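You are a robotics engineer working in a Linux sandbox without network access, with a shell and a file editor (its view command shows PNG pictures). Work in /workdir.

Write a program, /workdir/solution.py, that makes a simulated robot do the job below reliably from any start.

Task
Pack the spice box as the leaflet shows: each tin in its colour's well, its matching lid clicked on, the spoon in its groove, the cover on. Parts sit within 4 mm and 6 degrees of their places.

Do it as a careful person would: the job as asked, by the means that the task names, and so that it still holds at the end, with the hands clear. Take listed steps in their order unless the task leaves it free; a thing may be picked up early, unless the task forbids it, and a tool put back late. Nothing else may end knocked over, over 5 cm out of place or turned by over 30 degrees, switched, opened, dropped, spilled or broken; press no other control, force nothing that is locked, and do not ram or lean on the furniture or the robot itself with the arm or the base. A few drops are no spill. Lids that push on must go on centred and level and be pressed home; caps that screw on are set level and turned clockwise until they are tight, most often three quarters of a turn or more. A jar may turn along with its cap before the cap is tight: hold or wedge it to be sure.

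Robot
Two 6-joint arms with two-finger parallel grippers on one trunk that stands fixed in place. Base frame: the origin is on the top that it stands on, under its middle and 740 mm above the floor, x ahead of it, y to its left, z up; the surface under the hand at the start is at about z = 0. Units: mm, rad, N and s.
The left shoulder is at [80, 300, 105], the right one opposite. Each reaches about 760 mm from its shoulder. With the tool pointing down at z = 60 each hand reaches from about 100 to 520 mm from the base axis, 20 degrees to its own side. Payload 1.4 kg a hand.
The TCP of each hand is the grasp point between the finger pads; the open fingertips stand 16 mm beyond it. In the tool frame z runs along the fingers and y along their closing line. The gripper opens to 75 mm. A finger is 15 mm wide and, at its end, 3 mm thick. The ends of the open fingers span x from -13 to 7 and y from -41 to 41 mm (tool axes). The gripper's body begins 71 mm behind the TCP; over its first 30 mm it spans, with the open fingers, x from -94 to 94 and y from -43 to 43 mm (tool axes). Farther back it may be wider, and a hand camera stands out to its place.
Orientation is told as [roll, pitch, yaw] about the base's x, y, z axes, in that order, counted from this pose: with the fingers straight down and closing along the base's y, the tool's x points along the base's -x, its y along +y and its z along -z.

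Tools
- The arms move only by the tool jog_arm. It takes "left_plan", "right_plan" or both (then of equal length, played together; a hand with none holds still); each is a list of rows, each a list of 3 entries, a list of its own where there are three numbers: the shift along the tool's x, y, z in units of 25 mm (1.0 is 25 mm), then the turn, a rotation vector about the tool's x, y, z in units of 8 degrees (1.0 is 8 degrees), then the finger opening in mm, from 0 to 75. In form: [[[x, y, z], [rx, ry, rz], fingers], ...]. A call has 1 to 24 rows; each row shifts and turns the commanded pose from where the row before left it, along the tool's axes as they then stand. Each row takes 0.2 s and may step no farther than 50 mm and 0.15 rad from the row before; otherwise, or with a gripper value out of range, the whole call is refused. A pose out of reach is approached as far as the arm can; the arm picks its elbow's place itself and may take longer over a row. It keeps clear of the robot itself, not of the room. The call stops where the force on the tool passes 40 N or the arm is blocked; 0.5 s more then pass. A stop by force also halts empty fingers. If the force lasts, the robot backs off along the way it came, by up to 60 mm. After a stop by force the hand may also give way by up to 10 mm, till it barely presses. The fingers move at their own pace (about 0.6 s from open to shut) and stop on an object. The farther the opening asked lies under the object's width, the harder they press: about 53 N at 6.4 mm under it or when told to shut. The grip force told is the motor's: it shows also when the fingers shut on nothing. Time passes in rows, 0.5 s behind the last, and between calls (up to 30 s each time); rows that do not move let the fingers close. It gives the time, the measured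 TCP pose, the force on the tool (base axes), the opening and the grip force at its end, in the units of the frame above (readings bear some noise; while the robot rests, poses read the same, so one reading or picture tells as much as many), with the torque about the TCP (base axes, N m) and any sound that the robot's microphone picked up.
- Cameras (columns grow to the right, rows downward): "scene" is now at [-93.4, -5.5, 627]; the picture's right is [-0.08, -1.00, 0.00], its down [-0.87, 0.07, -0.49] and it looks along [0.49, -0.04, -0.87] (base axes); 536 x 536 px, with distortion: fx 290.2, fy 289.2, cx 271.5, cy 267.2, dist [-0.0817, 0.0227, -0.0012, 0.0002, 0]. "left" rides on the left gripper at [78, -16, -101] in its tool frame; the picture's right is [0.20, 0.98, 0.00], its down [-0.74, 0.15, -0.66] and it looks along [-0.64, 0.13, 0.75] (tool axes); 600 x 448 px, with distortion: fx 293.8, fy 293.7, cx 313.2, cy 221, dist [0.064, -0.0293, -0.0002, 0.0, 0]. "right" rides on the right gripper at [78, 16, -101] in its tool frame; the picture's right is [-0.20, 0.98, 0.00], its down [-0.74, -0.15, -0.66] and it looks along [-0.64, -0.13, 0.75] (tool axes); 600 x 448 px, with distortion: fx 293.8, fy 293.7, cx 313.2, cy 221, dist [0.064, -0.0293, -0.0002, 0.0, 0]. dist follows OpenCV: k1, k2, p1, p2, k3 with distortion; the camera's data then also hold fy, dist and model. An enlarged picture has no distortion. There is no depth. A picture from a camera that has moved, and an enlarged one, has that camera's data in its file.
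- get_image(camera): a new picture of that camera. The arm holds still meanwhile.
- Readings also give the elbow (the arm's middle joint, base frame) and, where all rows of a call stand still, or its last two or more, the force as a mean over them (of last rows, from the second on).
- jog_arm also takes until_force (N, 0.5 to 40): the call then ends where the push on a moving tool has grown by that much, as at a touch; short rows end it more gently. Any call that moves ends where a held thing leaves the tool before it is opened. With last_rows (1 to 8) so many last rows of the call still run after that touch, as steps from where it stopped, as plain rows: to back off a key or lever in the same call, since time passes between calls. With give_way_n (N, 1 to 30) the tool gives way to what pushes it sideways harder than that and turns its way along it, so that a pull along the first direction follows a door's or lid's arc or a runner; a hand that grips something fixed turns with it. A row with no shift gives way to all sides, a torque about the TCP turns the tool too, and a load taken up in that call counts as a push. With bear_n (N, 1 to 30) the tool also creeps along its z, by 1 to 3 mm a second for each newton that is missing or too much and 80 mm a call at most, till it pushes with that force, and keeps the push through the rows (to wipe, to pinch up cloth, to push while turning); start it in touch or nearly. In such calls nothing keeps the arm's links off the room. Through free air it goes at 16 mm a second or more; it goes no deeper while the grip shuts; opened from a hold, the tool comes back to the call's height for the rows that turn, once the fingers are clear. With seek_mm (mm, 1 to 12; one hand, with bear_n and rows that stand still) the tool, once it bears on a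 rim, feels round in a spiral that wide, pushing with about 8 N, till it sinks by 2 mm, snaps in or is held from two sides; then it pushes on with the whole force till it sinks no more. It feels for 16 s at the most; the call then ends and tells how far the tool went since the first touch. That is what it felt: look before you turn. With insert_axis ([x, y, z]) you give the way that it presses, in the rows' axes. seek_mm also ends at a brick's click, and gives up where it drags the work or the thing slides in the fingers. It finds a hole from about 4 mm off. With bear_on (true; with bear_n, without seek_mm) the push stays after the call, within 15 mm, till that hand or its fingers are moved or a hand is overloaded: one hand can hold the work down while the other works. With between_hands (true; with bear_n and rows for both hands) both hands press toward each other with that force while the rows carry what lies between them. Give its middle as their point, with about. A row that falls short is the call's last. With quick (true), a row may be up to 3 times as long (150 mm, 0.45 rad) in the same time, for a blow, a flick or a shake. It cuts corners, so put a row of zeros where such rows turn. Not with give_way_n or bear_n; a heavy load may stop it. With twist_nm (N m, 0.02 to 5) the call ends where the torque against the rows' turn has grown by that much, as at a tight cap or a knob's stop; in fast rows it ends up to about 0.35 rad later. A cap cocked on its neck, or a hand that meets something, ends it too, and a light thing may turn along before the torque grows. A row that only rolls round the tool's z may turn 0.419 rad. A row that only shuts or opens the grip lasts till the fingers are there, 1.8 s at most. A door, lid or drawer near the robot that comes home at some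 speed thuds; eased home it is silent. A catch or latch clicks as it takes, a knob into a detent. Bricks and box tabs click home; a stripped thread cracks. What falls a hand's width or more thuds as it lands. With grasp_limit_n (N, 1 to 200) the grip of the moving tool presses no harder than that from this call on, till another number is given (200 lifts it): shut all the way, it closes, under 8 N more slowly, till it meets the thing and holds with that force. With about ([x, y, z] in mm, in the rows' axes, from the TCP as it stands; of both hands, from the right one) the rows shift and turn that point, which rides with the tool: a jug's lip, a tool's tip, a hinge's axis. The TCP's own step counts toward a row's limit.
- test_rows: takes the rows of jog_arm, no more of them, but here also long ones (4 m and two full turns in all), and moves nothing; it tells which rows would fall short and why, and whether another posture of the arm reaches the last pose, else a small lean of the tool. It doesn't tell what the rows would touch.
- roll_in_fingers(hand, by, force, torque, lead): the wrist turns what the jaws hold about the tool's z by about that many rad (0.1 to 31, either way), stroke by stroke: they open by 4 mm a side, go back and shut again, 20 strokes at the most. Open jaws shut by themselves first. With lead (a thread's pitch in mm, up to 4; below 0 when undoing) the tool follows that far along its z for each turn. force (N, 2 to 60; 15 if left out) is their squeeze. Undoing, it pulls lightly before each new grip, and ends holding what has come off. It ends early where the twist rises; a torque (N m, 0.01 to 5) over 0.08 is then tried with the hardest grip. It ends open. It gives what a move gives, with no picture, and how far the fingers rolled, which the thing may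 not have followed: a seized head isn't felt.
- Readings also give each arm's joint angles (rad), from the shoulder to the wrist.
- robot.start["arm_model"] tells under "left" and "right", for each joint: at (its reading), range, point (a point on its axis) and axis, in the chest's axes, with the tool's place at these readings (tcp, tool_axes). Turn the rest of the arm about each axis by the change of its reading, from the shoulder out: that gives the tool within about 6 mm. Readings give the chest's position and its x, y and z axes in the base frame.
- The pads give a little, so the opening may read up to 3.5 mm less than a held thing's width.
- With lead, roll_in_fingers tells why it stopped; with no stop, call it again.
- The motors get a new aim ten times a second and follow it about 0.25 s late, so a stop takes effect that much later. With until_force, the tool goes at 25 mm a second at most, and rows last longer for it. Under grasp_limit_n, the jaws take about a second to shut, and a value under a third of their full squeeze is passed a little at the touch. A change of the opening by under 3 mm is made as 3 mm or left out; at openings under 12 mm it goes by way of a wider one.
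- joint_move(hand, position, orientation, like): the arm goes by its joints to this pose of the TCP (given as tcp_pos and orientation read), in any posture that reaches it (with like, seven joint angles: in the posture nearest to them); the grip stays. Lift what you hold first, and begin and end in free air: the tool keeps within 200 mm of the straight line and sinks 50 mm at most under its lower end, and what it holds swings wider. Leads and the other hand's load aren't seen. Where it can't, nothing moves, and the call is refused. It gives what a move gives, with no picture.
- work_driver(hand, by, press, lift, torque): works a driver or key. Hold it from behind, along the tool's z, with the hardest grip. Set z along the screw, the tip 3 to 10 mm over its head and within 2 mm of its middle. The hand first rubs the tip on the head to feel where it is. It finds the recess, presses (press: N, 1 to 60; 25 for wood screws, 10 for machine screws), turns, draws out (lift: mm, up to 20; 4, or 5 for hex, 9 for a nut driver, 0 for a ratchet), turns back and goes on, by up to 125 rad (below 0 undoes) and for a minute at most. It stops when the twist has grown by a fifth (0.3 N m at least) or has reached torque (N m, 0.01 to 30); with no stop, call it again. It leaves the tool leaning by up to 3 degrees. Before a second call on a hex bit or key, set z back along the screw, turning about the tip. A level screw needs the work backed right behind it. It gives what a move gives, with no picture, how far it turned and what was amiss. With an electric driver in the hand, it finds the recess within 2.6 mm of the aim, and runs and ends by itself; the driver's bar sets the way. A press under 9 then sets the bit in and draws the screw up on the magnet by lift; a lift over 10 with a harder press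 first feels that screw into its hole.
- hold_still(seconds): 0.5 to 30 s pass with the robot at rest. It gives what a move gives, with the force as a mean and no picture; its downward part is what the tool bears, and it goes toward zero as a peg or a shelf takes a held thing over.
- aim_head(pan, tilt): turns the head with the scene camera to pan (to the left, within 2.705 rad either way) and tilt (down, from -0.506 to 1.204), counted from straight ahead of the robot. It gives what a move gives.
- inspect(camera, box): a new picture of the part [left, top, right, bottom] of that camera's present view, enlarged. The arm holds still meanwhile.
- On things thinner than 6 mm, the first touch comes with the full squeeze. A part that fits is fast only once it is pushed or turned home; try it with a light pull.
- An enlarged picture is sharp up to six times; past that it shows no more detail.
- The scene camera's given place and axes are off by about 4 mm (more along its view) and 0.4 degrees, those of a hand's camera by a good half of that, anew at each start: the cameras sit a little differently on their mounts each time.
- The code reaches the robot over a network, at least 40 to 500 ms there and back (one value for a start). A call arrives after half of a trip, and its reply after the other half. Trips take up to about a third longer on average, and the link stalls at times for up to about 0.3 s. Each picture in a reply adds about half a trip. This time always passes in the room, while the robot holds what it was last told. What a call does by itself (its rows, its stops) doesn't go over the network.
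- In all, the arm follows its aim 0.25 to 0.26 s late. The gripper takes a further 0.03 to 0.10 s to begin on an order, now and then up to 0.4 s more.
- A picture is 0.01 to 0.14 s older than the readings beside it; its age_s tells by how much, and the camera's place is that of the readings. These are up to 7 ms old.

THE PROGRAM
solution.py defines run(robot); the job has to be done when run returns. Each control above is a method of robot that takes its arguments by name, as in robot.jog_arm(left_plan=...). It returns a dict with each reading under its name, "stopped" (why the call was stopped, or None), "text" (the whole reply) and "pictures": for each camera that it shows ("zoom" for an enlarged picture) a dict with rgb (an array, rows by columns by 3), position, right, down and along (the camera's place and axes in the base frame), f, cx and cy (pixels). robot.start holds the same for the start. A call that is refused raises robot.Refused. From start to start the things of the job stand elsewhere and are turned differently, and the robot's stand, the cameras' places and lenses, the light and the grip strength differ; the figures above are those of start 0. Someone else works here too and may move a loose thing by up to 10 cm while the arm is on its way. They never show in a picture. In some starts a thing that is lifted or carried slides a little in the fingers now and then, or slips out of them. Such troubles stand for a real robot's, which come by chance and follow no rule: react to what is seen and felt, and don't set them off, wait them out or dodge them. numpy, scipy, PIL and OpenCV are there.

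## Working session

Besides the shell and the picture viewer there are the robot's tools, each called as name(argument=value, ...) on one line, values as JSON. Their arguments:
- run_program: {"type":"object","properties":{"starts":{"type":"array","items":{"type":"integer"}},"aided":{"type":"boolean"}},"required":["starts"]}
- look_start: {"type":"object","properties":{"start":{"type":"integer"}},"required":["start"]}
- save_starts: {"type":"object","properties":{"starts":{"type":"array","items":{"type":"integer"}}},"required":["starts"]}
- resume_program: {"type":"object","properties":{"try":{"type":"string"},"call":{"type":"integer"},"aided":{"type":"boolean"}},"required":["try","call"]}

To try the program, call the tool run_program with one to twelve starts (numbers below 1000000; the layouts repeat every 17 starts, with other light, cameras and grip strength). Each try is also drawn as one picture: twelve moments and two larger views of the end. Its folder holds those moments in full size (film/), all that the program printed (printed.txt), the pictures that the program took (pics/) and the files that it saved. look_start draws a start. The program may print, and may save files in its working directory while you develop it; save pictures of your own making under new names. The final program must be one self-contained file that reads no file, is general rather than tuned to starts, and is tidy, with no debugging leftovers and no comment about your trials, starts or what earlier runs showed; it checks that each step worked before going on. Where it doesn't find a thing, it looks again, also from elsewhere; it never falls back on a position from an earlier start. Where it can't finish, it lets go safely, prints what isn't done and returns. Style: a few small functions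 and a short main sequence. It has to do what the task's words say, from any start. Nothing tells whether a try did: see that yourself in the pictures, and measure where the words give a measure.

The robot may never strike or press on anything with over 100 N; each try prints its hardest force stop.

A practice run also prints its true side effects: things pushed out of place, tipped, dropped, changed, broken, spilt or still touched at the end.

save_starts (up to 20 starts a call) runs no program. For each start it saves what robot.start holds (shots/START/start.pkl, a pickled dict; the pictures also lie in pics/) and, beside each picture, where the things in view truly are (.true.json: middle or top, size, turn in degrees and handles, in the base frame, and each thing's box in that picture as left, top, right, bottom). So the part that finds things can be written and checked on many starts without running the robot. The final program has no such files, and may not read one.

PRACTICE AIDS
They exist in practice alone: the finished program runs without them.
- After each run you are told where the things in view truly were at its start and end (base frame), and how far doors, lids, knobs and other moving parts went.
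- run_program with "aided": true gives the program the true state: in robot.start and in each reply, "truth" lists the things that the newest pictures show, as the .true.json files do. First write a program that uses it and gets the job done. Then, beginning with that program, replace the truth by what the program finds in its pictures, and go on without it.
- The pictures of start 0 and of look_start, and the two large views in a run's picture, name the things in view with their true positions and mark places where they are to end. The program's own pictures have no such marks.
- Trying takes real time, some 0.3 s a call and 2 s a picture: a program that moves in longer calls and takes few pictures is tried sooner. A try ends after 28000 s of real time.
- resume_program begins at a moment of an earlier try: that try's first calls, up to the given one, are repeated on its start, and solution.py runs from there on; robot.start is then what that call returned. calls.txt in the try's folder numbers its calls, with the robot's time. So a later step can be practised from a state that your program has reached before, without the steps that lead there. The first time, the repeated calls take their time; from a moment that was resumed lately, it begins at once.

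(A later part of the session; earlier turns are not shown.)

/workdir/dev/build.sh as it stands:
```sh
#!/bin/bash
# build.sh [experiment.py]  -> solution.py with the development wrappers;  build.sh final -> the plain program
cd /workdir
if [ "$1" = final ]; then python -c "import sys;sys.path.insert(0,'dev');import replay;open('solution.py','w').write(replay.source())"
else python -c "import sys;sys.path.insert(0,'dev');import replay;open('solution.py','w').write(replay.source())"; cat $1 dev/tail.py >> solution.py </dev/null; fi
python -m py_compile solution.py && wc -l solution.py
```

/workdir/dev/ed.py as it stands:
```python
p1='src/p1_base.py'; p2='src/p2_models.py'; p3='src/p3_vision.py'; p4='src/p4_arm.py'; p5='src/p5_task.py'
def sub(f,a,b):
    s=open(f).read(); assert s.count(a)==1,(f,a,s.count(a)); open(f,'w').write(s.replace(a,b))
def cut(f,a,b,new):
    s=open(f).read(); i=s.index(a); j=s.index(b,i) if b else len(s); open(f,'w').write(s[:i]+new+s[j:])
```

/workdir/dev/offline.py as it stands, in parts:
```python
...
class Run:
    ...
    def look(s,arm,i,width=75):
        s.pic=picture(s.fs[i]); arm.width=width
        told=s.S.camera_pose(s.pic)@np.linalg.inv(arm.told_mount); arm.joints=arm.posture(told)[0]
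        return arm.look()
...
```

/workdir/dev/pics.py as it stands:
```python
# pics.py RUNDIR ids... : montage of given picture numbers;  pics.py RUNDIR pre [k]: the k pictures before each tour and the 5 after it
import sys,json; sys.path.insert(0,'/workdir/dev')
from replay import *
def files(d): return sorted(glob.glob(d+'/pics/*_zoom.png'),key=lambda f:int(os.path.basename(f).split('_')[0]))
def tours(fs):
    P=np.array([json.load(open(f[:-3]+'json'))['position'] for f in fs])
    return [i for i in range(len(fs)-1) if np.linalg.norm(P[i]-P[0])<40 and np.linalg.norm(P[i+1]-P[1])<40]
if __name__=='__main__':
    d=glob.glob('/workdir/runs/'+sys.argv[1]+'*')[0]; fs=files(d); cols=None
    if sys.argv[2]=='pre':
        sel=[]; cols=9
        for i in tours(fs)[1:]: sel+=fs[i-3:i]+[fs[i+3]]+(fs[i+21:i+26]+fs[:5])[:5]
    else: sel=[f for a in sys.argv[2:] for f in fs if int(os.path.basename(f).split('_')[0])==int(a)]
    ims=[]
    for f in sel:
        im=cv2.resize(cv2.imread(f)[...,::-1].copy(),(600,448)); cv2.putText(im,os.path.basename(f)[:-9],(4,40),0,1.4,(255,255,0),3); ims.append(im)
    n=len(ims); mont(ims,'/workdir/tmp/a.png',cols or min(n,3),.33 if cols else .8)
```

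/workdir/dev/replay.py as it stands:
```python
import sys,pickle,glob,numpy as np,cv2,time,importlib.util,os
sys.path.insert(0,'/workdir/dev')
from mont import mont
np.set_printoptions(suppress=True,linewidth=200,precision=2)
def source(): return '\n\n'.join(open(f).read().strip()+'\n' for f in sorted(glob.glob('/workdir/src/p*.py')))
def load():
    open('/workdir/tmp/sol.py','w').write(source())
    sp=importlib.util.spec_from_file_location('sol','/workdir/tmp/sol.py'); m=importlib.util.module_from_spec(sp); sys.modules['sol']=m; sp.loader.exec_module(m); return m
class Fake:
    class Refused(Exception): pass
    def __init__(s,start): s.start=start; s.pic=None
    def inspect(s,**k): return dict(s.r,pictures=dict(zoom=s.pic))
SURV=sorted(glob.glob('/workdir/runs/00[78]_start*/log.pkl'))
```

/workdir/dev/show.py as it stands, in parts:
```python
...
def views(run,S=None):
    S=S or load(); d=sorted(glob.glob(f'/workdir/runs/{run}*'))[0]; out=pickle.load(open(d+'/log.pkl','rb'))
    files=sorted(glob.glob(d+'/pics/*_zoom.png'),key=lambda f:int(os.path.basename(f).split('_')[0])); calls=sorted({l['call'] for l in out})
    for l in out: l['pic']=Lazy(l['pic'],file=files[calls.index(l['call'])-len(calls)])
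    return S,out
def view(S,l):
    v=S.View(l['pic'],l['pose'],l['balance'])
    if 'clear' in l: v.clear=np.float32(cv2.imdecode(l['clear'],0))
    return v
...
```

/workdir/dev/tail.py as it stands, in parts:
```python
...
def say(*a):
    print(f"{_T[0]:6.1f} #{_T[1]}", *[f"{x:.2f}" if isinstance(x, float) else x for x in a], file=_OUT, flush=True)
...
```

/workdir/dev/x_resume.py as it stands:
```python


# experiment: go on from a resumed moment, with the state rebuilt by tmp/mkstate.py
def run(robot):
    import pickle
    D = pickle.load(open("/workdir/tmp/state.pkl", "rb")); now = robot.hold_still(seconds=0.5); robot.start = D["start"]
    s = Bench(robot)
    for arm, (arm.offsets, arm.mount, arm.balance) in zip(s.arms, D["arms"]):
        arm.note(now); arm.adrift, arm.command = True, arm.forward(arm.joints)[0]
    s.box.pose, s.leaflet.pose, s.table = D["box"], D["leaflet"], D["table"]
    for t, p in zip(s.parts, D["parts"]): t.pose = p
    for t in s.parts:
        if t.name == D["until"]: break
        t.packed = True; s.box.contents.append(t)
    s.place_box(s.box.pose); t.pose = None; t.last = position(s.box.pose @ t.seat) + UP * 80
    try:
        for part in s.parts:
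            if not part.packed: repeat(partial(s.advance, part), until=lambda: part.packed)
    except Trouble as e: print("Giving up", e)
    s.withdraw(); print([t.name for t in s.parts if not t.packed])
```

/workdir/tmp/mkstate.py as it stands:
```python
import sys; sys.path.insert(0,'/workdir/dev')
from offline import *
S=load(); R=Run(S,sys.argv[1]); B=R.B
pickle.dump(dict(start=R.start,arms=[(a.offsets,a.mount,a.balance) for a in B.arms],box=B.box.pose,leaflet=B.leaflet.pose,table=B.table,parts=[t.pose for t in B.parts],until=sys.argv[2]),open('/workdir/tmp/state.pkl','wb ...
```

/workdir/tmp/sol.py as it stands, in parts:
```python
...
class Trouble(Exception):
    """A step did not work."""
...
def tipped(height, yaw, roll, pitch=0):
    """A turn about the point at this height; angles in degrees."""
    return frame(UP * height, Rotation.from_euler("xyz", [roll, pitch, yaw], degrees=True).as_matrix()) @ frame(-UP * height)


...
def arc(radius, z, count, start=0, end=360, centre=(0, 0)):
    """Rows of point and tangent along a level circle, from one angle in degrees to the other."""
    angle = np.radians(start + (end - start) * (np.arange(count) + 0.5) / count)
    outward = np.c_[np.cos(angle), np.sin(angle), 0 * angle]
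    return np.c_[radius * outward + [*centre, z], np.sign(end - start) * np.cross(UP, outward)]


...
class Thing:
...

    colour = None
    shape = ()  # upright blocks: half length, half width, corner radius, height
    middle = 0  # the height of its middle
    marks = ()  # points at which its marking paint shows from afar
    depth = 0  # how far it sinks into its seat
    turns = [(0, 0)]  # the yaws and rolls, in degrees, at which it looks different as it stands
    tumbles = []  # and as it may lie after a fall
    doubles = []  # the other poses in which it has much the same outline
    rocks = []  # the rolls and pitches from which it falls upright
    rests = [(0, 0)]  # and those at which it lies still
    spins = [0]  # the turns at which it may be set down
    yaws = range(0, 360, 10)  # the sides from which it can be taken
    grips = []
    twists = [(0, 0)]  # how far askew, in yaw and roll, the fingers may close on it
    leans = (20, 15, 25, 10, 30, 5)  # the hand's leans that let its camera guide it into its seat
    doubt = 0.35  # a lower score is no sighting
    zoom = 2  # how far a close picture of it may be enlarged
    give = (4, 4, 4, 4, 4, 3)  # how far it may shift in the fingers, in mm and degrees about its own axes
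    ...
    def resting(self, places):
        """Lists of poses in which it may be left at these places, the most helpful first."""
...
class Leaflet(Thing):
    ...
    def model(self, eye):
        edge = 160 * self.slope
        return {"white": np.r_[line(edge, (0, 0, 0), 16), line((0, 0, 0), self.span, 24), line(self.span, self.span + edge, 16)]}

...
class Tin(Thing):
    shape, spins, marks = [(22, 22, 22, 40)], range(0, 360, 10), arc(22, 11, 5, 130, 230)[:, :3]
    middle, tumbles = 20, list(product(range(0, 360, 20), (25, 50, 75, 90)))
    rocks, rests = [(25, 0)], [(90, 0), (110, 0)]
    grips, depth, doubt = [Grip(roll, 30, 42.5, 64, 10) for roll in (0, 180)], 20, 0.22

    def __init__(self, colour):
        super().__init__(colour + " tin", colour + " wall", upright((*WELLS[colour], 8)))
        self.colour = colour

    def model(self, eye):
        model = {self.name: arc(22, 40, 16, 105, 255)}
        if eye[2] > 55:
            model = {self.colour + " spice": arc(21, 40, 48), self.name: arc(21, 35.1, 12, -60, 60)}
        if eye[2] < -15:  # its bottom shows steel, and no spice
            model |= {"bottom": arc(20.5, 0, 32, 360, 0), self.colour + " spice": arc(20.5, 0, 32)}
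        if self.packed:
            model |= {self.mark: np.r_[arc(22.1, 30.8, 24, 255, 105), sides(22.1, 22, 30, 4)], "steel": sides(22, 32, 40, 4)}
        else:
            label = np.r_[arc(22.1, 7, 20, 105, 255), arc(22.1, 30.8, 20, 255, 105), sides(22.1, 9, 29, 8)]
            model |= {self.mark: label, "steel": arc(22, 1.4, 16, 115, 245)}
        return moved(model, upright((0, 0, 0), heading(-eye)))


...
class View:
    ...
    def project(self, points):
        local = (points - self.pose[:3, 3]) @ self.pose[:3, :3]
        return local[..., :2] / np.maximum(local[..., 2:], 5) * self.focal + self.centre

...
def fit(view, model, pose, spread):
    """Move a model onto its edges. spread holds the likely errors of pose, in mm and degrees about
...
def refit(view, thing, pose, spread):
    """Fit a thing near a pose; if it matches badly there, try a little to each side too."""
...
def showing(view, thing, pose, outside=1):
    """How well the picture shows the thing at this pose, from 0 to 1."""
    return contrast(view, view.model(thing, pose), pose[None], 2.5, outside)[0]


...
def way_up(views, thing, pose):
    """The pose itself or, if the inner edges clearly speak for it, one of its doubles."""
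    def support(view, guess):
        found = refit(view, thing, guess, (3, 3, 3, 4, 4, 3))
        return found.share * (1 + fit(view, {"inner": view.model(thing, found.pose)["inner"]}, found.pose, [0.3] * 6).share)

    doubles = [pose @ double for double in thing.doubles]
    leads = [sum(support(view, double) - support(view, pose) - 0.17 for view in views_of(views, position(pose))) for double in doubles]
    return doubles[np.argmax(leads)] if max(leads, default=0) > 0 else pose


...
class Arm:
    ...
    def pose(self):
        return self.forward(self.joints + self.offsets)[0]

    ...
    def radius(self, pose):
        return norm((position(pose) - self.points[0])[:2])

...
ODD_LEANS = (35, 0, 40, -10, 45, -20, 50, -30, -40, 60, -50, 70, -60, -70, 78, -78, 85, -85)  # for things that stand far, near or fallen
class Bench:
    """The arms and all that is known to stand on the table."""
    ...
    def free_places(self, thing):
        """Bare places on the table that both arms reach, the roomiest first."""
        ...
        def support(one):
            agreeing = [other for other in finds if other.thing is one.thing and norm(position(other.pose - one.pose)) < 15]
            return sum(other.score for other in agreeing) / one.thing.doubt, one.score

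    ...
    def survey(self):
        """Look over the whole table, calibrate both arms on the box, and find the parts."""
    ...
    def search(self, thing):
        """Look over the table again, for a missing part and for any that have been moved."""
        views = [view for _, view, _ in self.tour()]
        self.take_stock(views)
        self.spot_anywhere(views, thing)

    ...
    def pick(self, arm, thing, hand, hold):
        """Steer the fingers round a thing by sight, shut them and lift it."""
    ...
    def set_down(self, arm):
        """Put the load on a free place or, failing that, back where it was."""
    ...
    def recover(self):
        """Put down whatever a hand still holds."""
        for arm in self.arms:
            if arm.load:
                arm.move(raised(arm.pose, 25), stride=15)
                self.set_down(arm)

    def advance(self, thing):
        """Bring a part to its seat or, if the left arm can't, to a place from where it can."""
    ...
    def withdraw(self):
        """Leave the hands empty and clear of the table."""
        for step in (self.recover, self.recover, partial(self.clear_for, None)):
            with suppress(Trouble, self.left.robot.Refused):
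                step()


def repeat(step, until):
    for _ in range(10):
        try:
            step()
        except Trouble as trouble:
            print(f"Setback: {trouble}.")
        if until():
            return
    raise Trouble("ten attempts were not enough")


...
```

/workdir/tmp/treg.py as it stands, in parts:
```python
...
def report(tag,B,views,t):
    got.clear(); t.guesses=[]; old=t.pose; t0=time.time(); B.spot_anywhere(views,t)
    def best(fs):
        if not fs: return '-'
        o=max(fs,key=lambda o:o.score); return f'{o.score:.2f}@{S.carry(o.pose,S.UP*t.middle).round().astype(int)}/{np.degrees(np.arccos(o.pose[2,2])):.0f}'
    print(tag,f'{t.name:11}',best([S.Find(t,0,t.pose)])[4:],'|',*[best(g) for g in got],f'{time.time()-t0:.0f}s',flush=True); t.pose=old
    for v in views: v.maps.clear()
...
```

View /workdir/tmp/a.png

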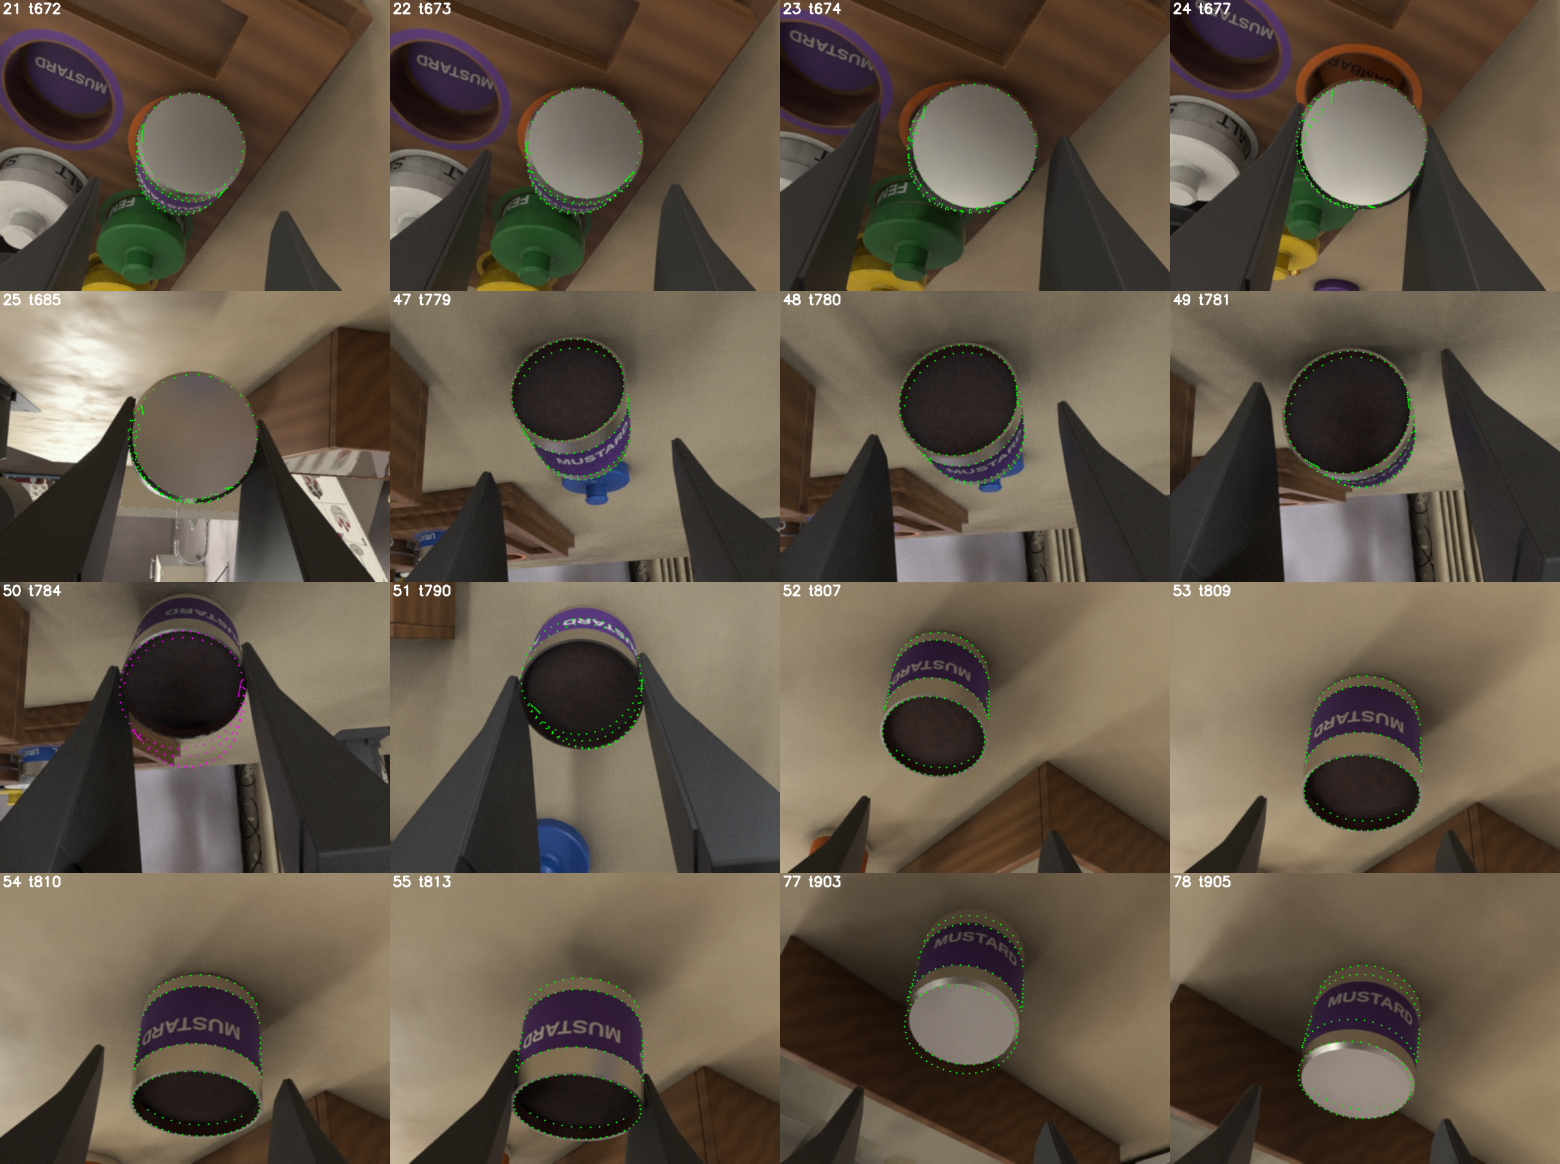

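```bash
cd /workdir && python - <<'E'
import sys; sys.path.insert(0,'dev')
from ed import *
sub(p2,'''model = {self.name: arc(22, 40, 16, 105, 255)}''','''model = {"inner": arc(22, 40, 16, 105, 255)}''')
sub(p2,'''self.name: arc(21, 35.1, 12, -60, 60)}''','''"inner": arc(21, 35.1, 12, -60, 60)}''')
E
cat > tmp/tflip.py <<'E'
import sys; sys.path.insert(0,'/workdir/dev')
from offline import *
import show
cv2.setNumThreads(1)
S=load(); FL=S.tipped(19.5,0,180)
def sup(v,t,g):
    F=S.refit(v,t,g,(3,3,3,4,4,3)); return [F.share,S.fit(v,{'inner':v.model(t,F.pose)['inner']},F.pose,[.3]*6).share,S.showing(v,t,F.pose)]
def line(tag,v,t,P):
    a,b=sup(v,t,P),sup(v,t,P@FL); return [*a,*b,b[0]*(1+b[1])-a[0]*(1+a[1]),b[0]+b[2]-a[0]-a[2]]
if sys.argv[1]=='flip':
    L=show.views('038_',S)[1]; t=S.Tin('purple')
    for i,l in enumerate(L):
        for f in l['fits']:
            if f['who']=='look_at': print(i,np.array(line(i,show.view(S,l),t,f['pose'])))
else:
  out={}
  for run in sys.argv[1:]:
    R=Run(S,run); B=R.B; done=set()
    for i,f in enumerate(R.fs):
        p=json.load(open(f[:-3]+'json'))
        if p['f']<500: continue
        for t in B.parts:
            if not isinstance(t,S.Tin) or t.name in done or t.pose is None or np.linalg.norm(t.pose[:3,3]-p['position'])>240: continue
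            v=R.look(B.left if t.pose[1,3]>0 else B.right,i,64)
            if abs(v.project(t.pose[:3,3])[0]-300)>50 or np.linalg.norm((B.left if t.pose[1,3]>0 else B.right).pose[:2,3]-t.pose[:2,3])>20: continue
            F=S.refit(v,t,t.pose,(5,5,4,1.5,1.5,2))
            if F.share>.5: done.add(t.name); out.setdefault(t.colour,[]).append(line(i,v,t,F.pose))
  for c,r in out.items(): r=np.array(r); print(f'{c:7}',len(r),r.mean(0),'max leads',r[:,6:].max(0))
E
export OMP_NUM_THREADS=1 OPENBLAS_NUM_THREADS=1; (python tmp/tflip.py 034_start160 033_start152 034_start161 > tmp/r1.txt 2>&1 & sleep 2; python tmp/tflip.py flip > tmp/r3.txt 2>&1; python tmp/tflip.py 034_start157 034_start156 034_start158 > tmp/r2.txt 2>&1; wait); cat tmp/r3.txt tmp/r1.txt tmp/r2.txt
```

```text
21 [ 0.83  1.    0.24  0.77  0.   -0.02 -0.89 -0.32]
22 [ 0.89  0.94  0.24  0.83  0.   -0.01 -0.89 -0.3 ]
23 [ 0.86  0.81  0.16  0.67  0.17 -0.01 -0.78 -0.37]
47 [ 0.96  1.    0.51  0.76  0.75 -0.19 -0.6  -0.9 ]
48 [ 0.92  1.    0.55  0.77  0.81 -0.09 -0.44 -0.78]
49 [ 0.91  1.    0.52  0.84  0.88 -0.17 -0.25 -0.76]
52 [ 0.98  1.    0.67  0.77  0.75  0.03 -0.61 -0.85]
53 [ 0.98  0.92  0.64  0.66  0.75  0.11 -0.72 -0.85]
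54 [ 0.98  1.    0.64  0.61  0.12  0.14 -1.29 -0.89]
77 [0.67 0.   0.33 0.99 1.   0.45 1.31 0.44]
78 [0.63 0.   0.36 0.99 1.   0.49 1.36 0.49]
79 [0.64 0.   0.34 1.   1.   0.52 1.36 0.54]
80 [0.61 0.   0.38 0.99 1.   0.54 1.37 0.54]
81 [0.61 0.   0.36 0.99 1.   0.53 1.37 0.55]
95 [0.73 0.   0.34 0.97 0.94 0.43 1.15 0.33]
97 [0.74 0.   0.35 0.97 0.88 0.43 1.07 0.31]
98 [0.53 0.   0.35 0.97 0.94 0.45 1.34 0.54]
99 [0.62 0.   0.37 0.95 1.   0.48 1.29 0.44]
114 [0.75 0.   0.35 0.95 0.88 0.44 1.04 0.29]
115 [0.5  0.   0.35 0.94 0.88 0.45 1.26 0.55]
116 [0.47 0.   0.37 0.95 1.   0.51 1.43 0.62]
130 [ 0.41  1.    0.02  0.48  0.    0.14 -0.34  0.19]
153 [0.71 0.   0.33 0.95 0.94 0.42 1.14 0.34]
154 [0.67 0.   0.36 0.97 0.94 0.44 1.21 0.38]
155 [0.46 0.   0.35 0.96 1.   0.5  1.46 0.65]
156 [0.45 0.   0.36 0.93 1.   0.52 1.41 0.64]
157 [0.47 0.   0.36 0.95 1.   0.5  1.43 0.62]
169 [0.73 0.   0.34 0.94 0.88 0.42 1.04 0.29]
red     3 [ 0.99  1.    0.61  0.71  0.5  -0.03 -0.93 -0.92] max leads [-0.79 -0.87]
black   3 [ 0.9   0.86  0.49  0.69  0.5  -0.07 -0.63 -0.77] max leads [-0.54 -0.34]
yellow  3 [ 0.97  0.97  0.41  0.73  0.69 -0.12 -0.68 -0.77] max leads [-0.6  -0.73]
brown   3 [ 0.96  0.97  0.68  0.7   0.35  0.04 -0.94 -0.9 ] max leads [-0.65 -0.89]
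white   3 [ 0.77  0.83  0.41  0.67  0.23  0.07 -0.57 -0.43] max leads [-0.35 -0.24]
green   3 [ 0.98  0.97  0.53  0.71  0.58 -0.11 -0.81 -0.91] max leads [-0.77 -0.89]
blue    3 [ 0.94  0.86  0.36  0.76  0.56  0.07 -0.55 -0.47] max leads [ 0.24 -0.11]
purple  3 [ 0.98  0.97  0.62  0.72  0.6  -0.07 -0.78 -0.96] max leads [-0.67 -0.94]
orange  2 [ 0.89  0.92  0.42  0.75  0.53 -0.15 -0.54 -0.71] max leads [-0.03 -0.63]
red     3 [ 0.98  0.97  0.54  0.71  0.5  -0.04 -0.87 -0.86] max leads [-0.53 -0.8 ]
black   3 [ 0.95  0.92  0.62  0.71  0.65 -0.1  -0.66 -0.96] max leads [-0.57 -0.85]
yellow  3 [ 0.99  1.    0.48  0.69  0.52 -0.09 -0.92 -0.87] max leads [-0.7  -0.85]
brown   3 [ 0.98  1.    0.63  0.71  0.21  0.02 -1.1  -0.88] max leads [-1.06 -0.86]
white   3 [ 0.73  0.94  0.43  0.66  0.5   0.1  -0.41 -0.4 ] max leads [-0.17 -0.24]
green   3 [ 0.99  0.97  0.6   0.72  0.62 -0.09 -0.78 -0.97] max leads [-0.59 -0.92]
blue    3 [ 0.99  1.    0.41  0.68  0.27  0.06 -1.12 -0.66] max leads [-0.85 -0.56]
purple  3 [ 0.99  1.    0.57  0.69  0.29 -0.13 -1.08 -1.  ] max leads [-0.72 -0.93]
orange  3 [ 0.97  1.    0.6   0.7   0.56 -0.09 -0.84 -0.95] max leads [-0.71 -0.89]
```

```bash
cd /workdir && python - <<'E'
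import sys; sys.path.insert(0,'dev')
from ed import *
sub(p2,'''    doubles = []  # the other poses in which it has much the same outline
''','''    doubles = []  # the other poses in which it has much the same outline
    proof = 0.17  # how much better one of them must match to be believed
''')
sub(p2,'''    rocks, rests = [(25, 0)], [(90, 0), (110, 0)]
''','''    rocks, rests = [(25, 0)], [(90, 0), (110, 0)]
    doubles, proof = [tipped(19.5, 0, 180)], 0.5
''')
sub(p3,'''support(view, pose) - 0.17 for''','''support(view, pose) - thing.proof for''')
sub(p5,'''    for _ in range(10):
        try:''','''    for _ in range(15):
        try:''')
sub(p5,'"ten attempts were not enough"','"fifteen attempts were not enough"')
E
dev/build.sh dev/x_resume.py; grep -v test_rows runs/038_start160/calls.txt | awk '$2>812 && $2<826'; head -3 runs/038_start160/calls.txt
```

```text
1439 solution.py
664 812.7 s jog_arm
665 812.8 s inspect
667 816.3 s jog_arm
668 817.1 s joint_move
669 818.1 s jog_arm
670 819.1 s jog_arm
671 821.4 s jog_arm
672 821.5 s inspect
673 824.3 s jog_arm
674 824.4 s inspect
1 1.1 s jog_arm
2 2.1 s jog_arm
3 6.0 s jog_arm
```

resume_program(try="038_start160", call=672)

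```text
start 160: the program ran to its end; ended at 1161 s after 294 calls; force stops 0; side effects: none; picture: runs/039_start160/film.png
truly, at the start (base frame, mm): spice box middle [408.0, 111.0, 14.0], turned -88.0 degrees; yellow turmeric tin middle [358.0, 273.0, 20.0], turned -104.0 degrees; black pepper tin middle [373.0, -383.0, 20.0], turned -93.0 degrees; red chilli tin middle [437.0, 396.0, 20.0], turned -74.0 degrees; green fennel tin middle [266.0, 284.0, 20.0], turned -107.0 degrees; white salt tin middle [442.0, -388.0, 20.0], turned -112.0 degrees; brown cumin tin middle [359.0, 367.0, 20.0], turned -74.0 degrees; orange sambar tin middle [225.0, -288.0, 20.0], turned -54.0 degrees; purple mustard tin middle [442.0, 271.0, 20.0], turned -90.0 degrees; blue dal tin middle [155.0, 284.0, 20.0], turned -54.0 degrees; spice box cover middle [404.0, -230.0, 40.0], turned -92.0 degrees; yellow tin lid middle [221.0, 187.0, 12.0], turned 32.0 degrees; black tin lid middle [478.0, -65.0, 12.0], turned 30.0 degrees; red tin lid middle [511.0, 264.0, 12.0], turned 4.0 degrees; green tin lid middle [142.0, -127.0, 12.0], turned 34.0 degrees; white tin lid middle [514.0, 374.0, 12.0], turned -13.0 degrees
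truly, at the end (base frame, mm): spice box middle [408.0, 111.0, 14.0], turned -88.0 degrees; yellow turmeric tin middle [483.0, 175.0, 28.0], turned -154.0 degrees; black pepper tin middle [484.0, 114.0, 28.0], turned -11.0 degrees; red chilli tin middle [487.0, 54.0, 28.0], turned -113.0 degrees; green fennel tin middle [423.0, 172.0, 28.0], turned -128.0 degrees; white salt tin middle [425.0, 112.0, 28.0], turned -16.0 degrees; brown cumin tin middle [428.0, 52.0, 28.0], turned -122.0 degrees; purple mustard tin middle [365.0, 109.0, 28.0], turned 5.0 degrees; blue dal tin middle [369.0, 49.0, 28.0], turned 162.0 degrees; spice spoon middle [317.0, 108.0, 30.0], turned -87.0 degrees; spice box cover middle [408.0, 111.0, 56.0], turned -88.0 degrees; yellow tin lid middle [483.0, 175.0, 53.0], turned 40.0 degrees; black tin lid middle [484.0, 114.0, 53.0], turned 42.0 degrees; red tin lid middle [487.0, 54.0, 53.0], turned -14.0 degrees; green tin lid middle [423.0, 172.0, 53.0], turned 108.0 degrees; white tin lid middle [425.0, 112.0, 53.0], turned -60.0 degrees
[]
```

```bash
cd /workdir && d=$(ls -d runs/* | tail -1); echo $d; grep -E "anywhere|  pick|look_at|TROUBLE|let_go|set_down purple|seat purple" $d/out.txt | grep -v -E "test_rows|move " | cut -c1-150 | head -40; ids=$(grep -E "fit look_at" $d/out.txt | grep -o " v[0-9]*" | tr -d ' v' | head -16); python dev/show.py $(basename $d) $ids
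```

```text
runs/039_start160
 886.5 #48    anywhere purple tin mid [196.  -77.6  16.6] axis [0.1 0.  1. ] tilt 6 views 0-20
 904.3 #50   pick left purple tin [197.  -73.7  38.7] yaw -71 lean 20 roll -6
 908.7 #52       fit look_at purple tin v21 0.98/129 sc0.67 d [-6.8 -2.3  6.7] [ 1.9 -3.9 -2.4] at [187.4 -80.6   3.4]
 910.1 #54       fit look_at purple tin v22 1.00/132 sc0.65 d [ 0.4  0.2 -0.2] [ 0.1 -0.2 -0.9] at [187.8 -80.4   3.2]
 911.6 #56       fit look_at purple tin v23 0.98/130 sc0.67 d [-0.1 -0.3 -0.1] [ 0.   0.  -0.2] at [187.7 -80.7   3.1]
 912.9 #58       fit look_at purple tin v24 0.98/130 sc0.65 d [ 0.7 -0.3  0.3] [-0.  -0.1 -0.4] at [188.4 -81.    3.4]
 914.1 #60       fit look_at purple tin v25 0.99/131 sc0.69 d [1.8 0.7 0.5] [-0.1  0.   0.1] at [190.1 -80.4   3.9]
 917.2 #63       fit look_at_load purple tin v26 0.95/105 sc0.56 d [ 1.1  0.4 -1.1] [ 1.7 -2.2 -0.5] at [188.  -82.7  30. ]
 917.2 #63   seat purple tin
 920.1 #66       fit look_at_load purple tin v27 1.00/110 sc0.39 d [-0.4  0.   0.5] [-0.2  0.3 -2.9] at [353.2 102.2  54.4]
 921.3 #68       fit look_at_load purple tin v28 0.99/111 sc0.39 d [-0.2  0.1  0.3] [-0.  0. -4.] at [354.9  99.7  47.3]
 922.5 #70       fit look_at_load purple tin v29 0.97/107 sc0.38 d [ 0.1 -0.3  0.2] [-0.1  0.1  2.1] at [355.4  99.4  36. ]
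 927.2 #73   let_go yaw -33 lean 21 roll -3 in box [ 1.2  1.4 -0.4] F [0.7, 1.3, 0.2]
 934.9 #80   pick right orange tin [ 206.3 -296.4   43.6] yaw -33 lean 19 roll -1
 937.6 #82       fit look_at orange tin v31 0.97/128 sc0.44 d [-1.7 11.7  2.7] [0.1 0.1 1.9] at [ 206.1 -286.7    4.1]
 938.8 #84       fit look_at orange tin v32 0.98/130 sc0.45 d [ 0.5 -0.1  0.2] [ 0.   0.1 -1. ] at [ 206.6 -286.8    4.3]
 940.0 #86       fit look_at orange tin v33 0.99/131 sc0.46 d [ 1.  -0.4 -0.3] [ 0.1  0.  -0.6] at [ 207.7 -287.2    4. ]
 942.9 #89       fit look_at_load orange tin v34 0.86/92 sc0.36 d [ 2.7 -0.5  0.9] [ 0.2 -0.2  0.4] at [ 207.1 -286.4   28.5]
 947.6 #92       fit look_at_load orange tin v35 0.99/108 sc0.32 d [ 0.1 -0.3  0. ] [-0.  -0.2 -0.7] at [ 199.  -100.7   46.5]
 950.9 #94   let_go yaw 51 lean 20 roll -0 in box [-158.1 -257.5   -7.9] F [-2.3, -3.4, 10.7]
 957.5 #99   pick left orange tin [199.2 -96.9  45.7] yaw -69 lean 20 roll 0
 962.0 #101       fit look_at orange tin v36 0.96/127 sc0.57 d [-9.5 -3.8 -0.4] [ 0.  1. -2.] at [ 190.8 -103.8    3. ]
 963.3 #103       fit look_at orange tin v37 0.98/129 sc0.58 d [-0.5 -0.6 -0.7] [ 0.1  0.1 -0.6] at [ 190.3 -104.4    2.3]
 964.5 #105       fit look_at orange tin v38 0.99/131 sc0.56 d [ 1.  -0.   0.1] [ 0.1  0.1 -0.1] at [ 191.3 -104.4    2.4]
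 967.3 #108       fit look_at_load orange tin v39 0.94/100 sc0.47 d [-0.4 -0.4  2.4] [ 0.5 -0.  -0.9] at [ 191.3 -103.    25.1]
 971.5 #111       fit look_at_load orange tin v40 0.95/104 sc0.17 d [-0.2  0.1 -3.7] [0.1 0.3 5.2] at [355.6 161.4  49.6]
 972.7 #113       fit look_at_load orange tin v41 0.97/107 sc0.13 d [-0.2 -0.5 -0.1] [-0.2  0.1 -5.3] at [356.1 161.3  44. ]
 973.8 #115       fit look_at_load orange tin v42 0.96/108 sc0.13 d [ 0.1 -0.1  0. ] [ 0.  -0.  -5.8] at [357.7 161.3  37.2]
 978.6 #118   let_go yaw -32 lean 20 roll -1 in box [ 0.8  0.8 -0.6] F [0.6, -0.7, 1.6]
 982.2 #123   pick left blue lid [219.5   1.7  23.3] yaw -61 lean 20 roll -1
 985.0 #125       fit look_at blue lid v44 0.94/96 sc0.87 d [-7.5 -7.8  7.4] [ 0.2  0.7 -3.3] at [213.4  -9.1   2.4]
 986.2 #127       fit look_at blue lid v45 0.99/101 sc0.89 d [-0.4 -0.4  0.1] [-0.1 -0.1 -2.5] at [213.   -9.5   2.5]
 987.5 #129       fit look_at blue lid v46 0.90/83 sc0.74 d [ 0.4 -1.4 -0.2] [-0.2  0.1 -2.2] at [213.4 -10.9   2.2]
 990.3 #132       fit look_at_load blue lid v47 0.93/81 sc0.73 d [ 0.2 -1.2 -1.2] [ 0.6  0.2 -1. ] at [213.1 -11.2  28. ]
 992.7 #135       fit look_at_load blue lid v48 0.95/80 sc0.75 d [-0.3  0.5  0.9] [-0.1 -0.5 -0.4] at [357.9  41.9  91.4]
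 994.0 #137       fit look_at_load blue lid v49 0.89/76 sc0.74 d [-0.2  0.1  0.4] [ 0.5 -0.2  3. ] at [357.4  39.4  64.1]
 995.2 #139       fit look_at_load blue lid v50 0.91/77 sc0.68 d [ 0.2 -0.6 -0.2] [-0.2 -0.2  0. ] at [356.7  38.1  55.4]
 996.3 #141       fit look_at_load blue lid v51 0.89/76 sc0.66 d [-0.1 -0.5  0. ] [ 0.  -0.2  0. ] at [357.4  38.8  52.4]
1002.3 #145   let_go yaw -41 lean 20 roll -1 in box [ 0.5 -1.9  0.1] F [-0.9, 0.5, 2.6]
1006.1 #149   pick left purple lid [631.5 264.9  17.2] yaw -3 lean 30 roll 0
```

View /workdir/tmp/a.png

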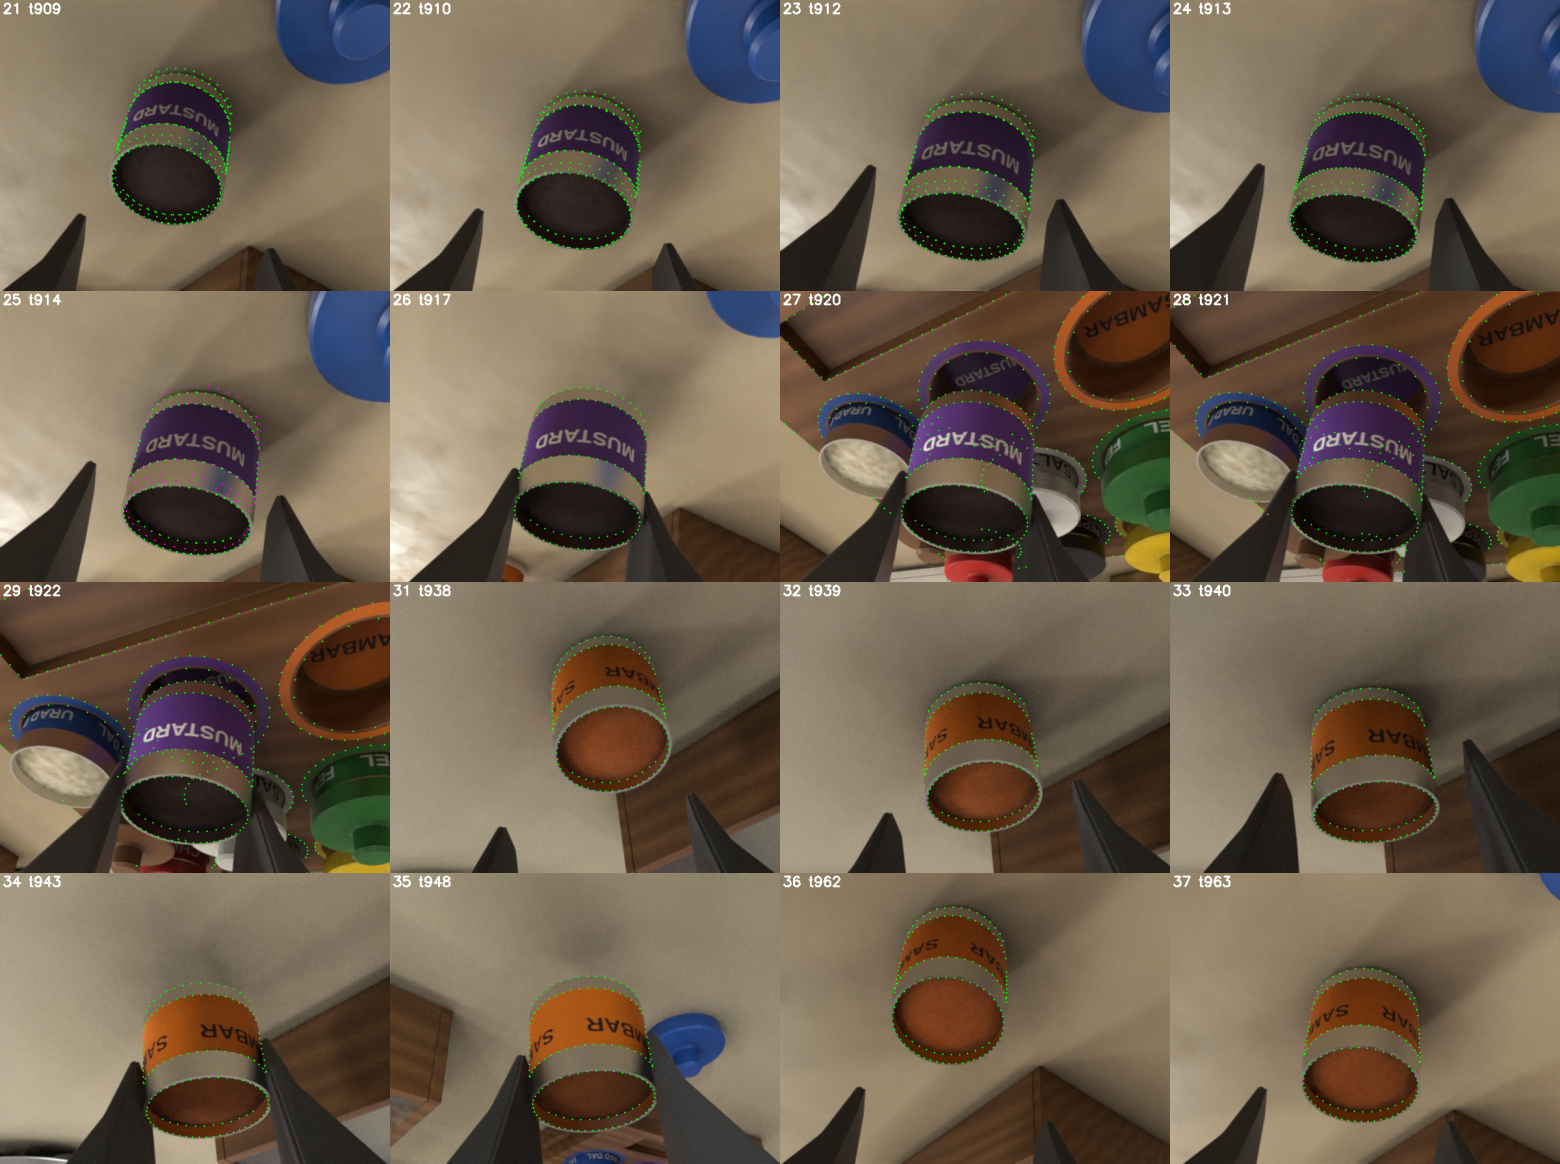

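```bash
cd /workdir && cat > dev/x_flip.py <<'E'


# experiment: turn tins upside down on purpose, then pack them
import os as _os
def run(robot):
    n = int(_os.getcwd().split("start")[-1])
    s = Bench(robot); s.survey(); by = {t.name: t for t in s.parts}; report = []
    for name in [("red", "white"), ("blue", "yellow"), ("black", "green"), ("brown", "orange"), ("white", "blue"), ("purple", "black")][n % 6]:
        t = by[name + " tin"]
        try:
            for grip, tilt in ((0, 90), (1, 155)):
                for _ in range(3):
                    try:
                        t.grips, t.rests = [Tin.grips[grip]], [(tilt, 0)]
                        t.resting = lambda places: Tin.resting(t, places)[1:]
                        if t.pose is None: s.search(t)
                        for arm in sorted(s.arms, key=lambda a: a.radius(t.pose)):
                            plan = s.plan(arm, t, t.leans + ODD_LEANS, t.resting(s.free_places(t))[0], 1)
                            if plan: break
                        if not plan: raise Trouble("no plan to stage it")
                        s.pick(arm, t, *plan); t.pose = t.pose @ tipped(20, 0, 20); s.set_down(arm); break
                    except Trouble as e: say("STAGING TROUBLE", e); s.recover()
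            del t.grips, t.rests, t.resting
            t.pose = None; t.guesses = []; say("DROPPED", name)
            for k in range(8):
                try: s.advance(t)
                except Trouble: pass
                if t.packed: break
            report.append(f"{name}:{t.packed}/{k + 1}")
            s.recover()
        except Trouble as e:
            say("TROUBLE", e); report.append(f"{name}:{e}")
    s.withdraw(); print(*report)
E
dev/build.sh dev/x_flip.py
```

```text
1452 solution.py
```

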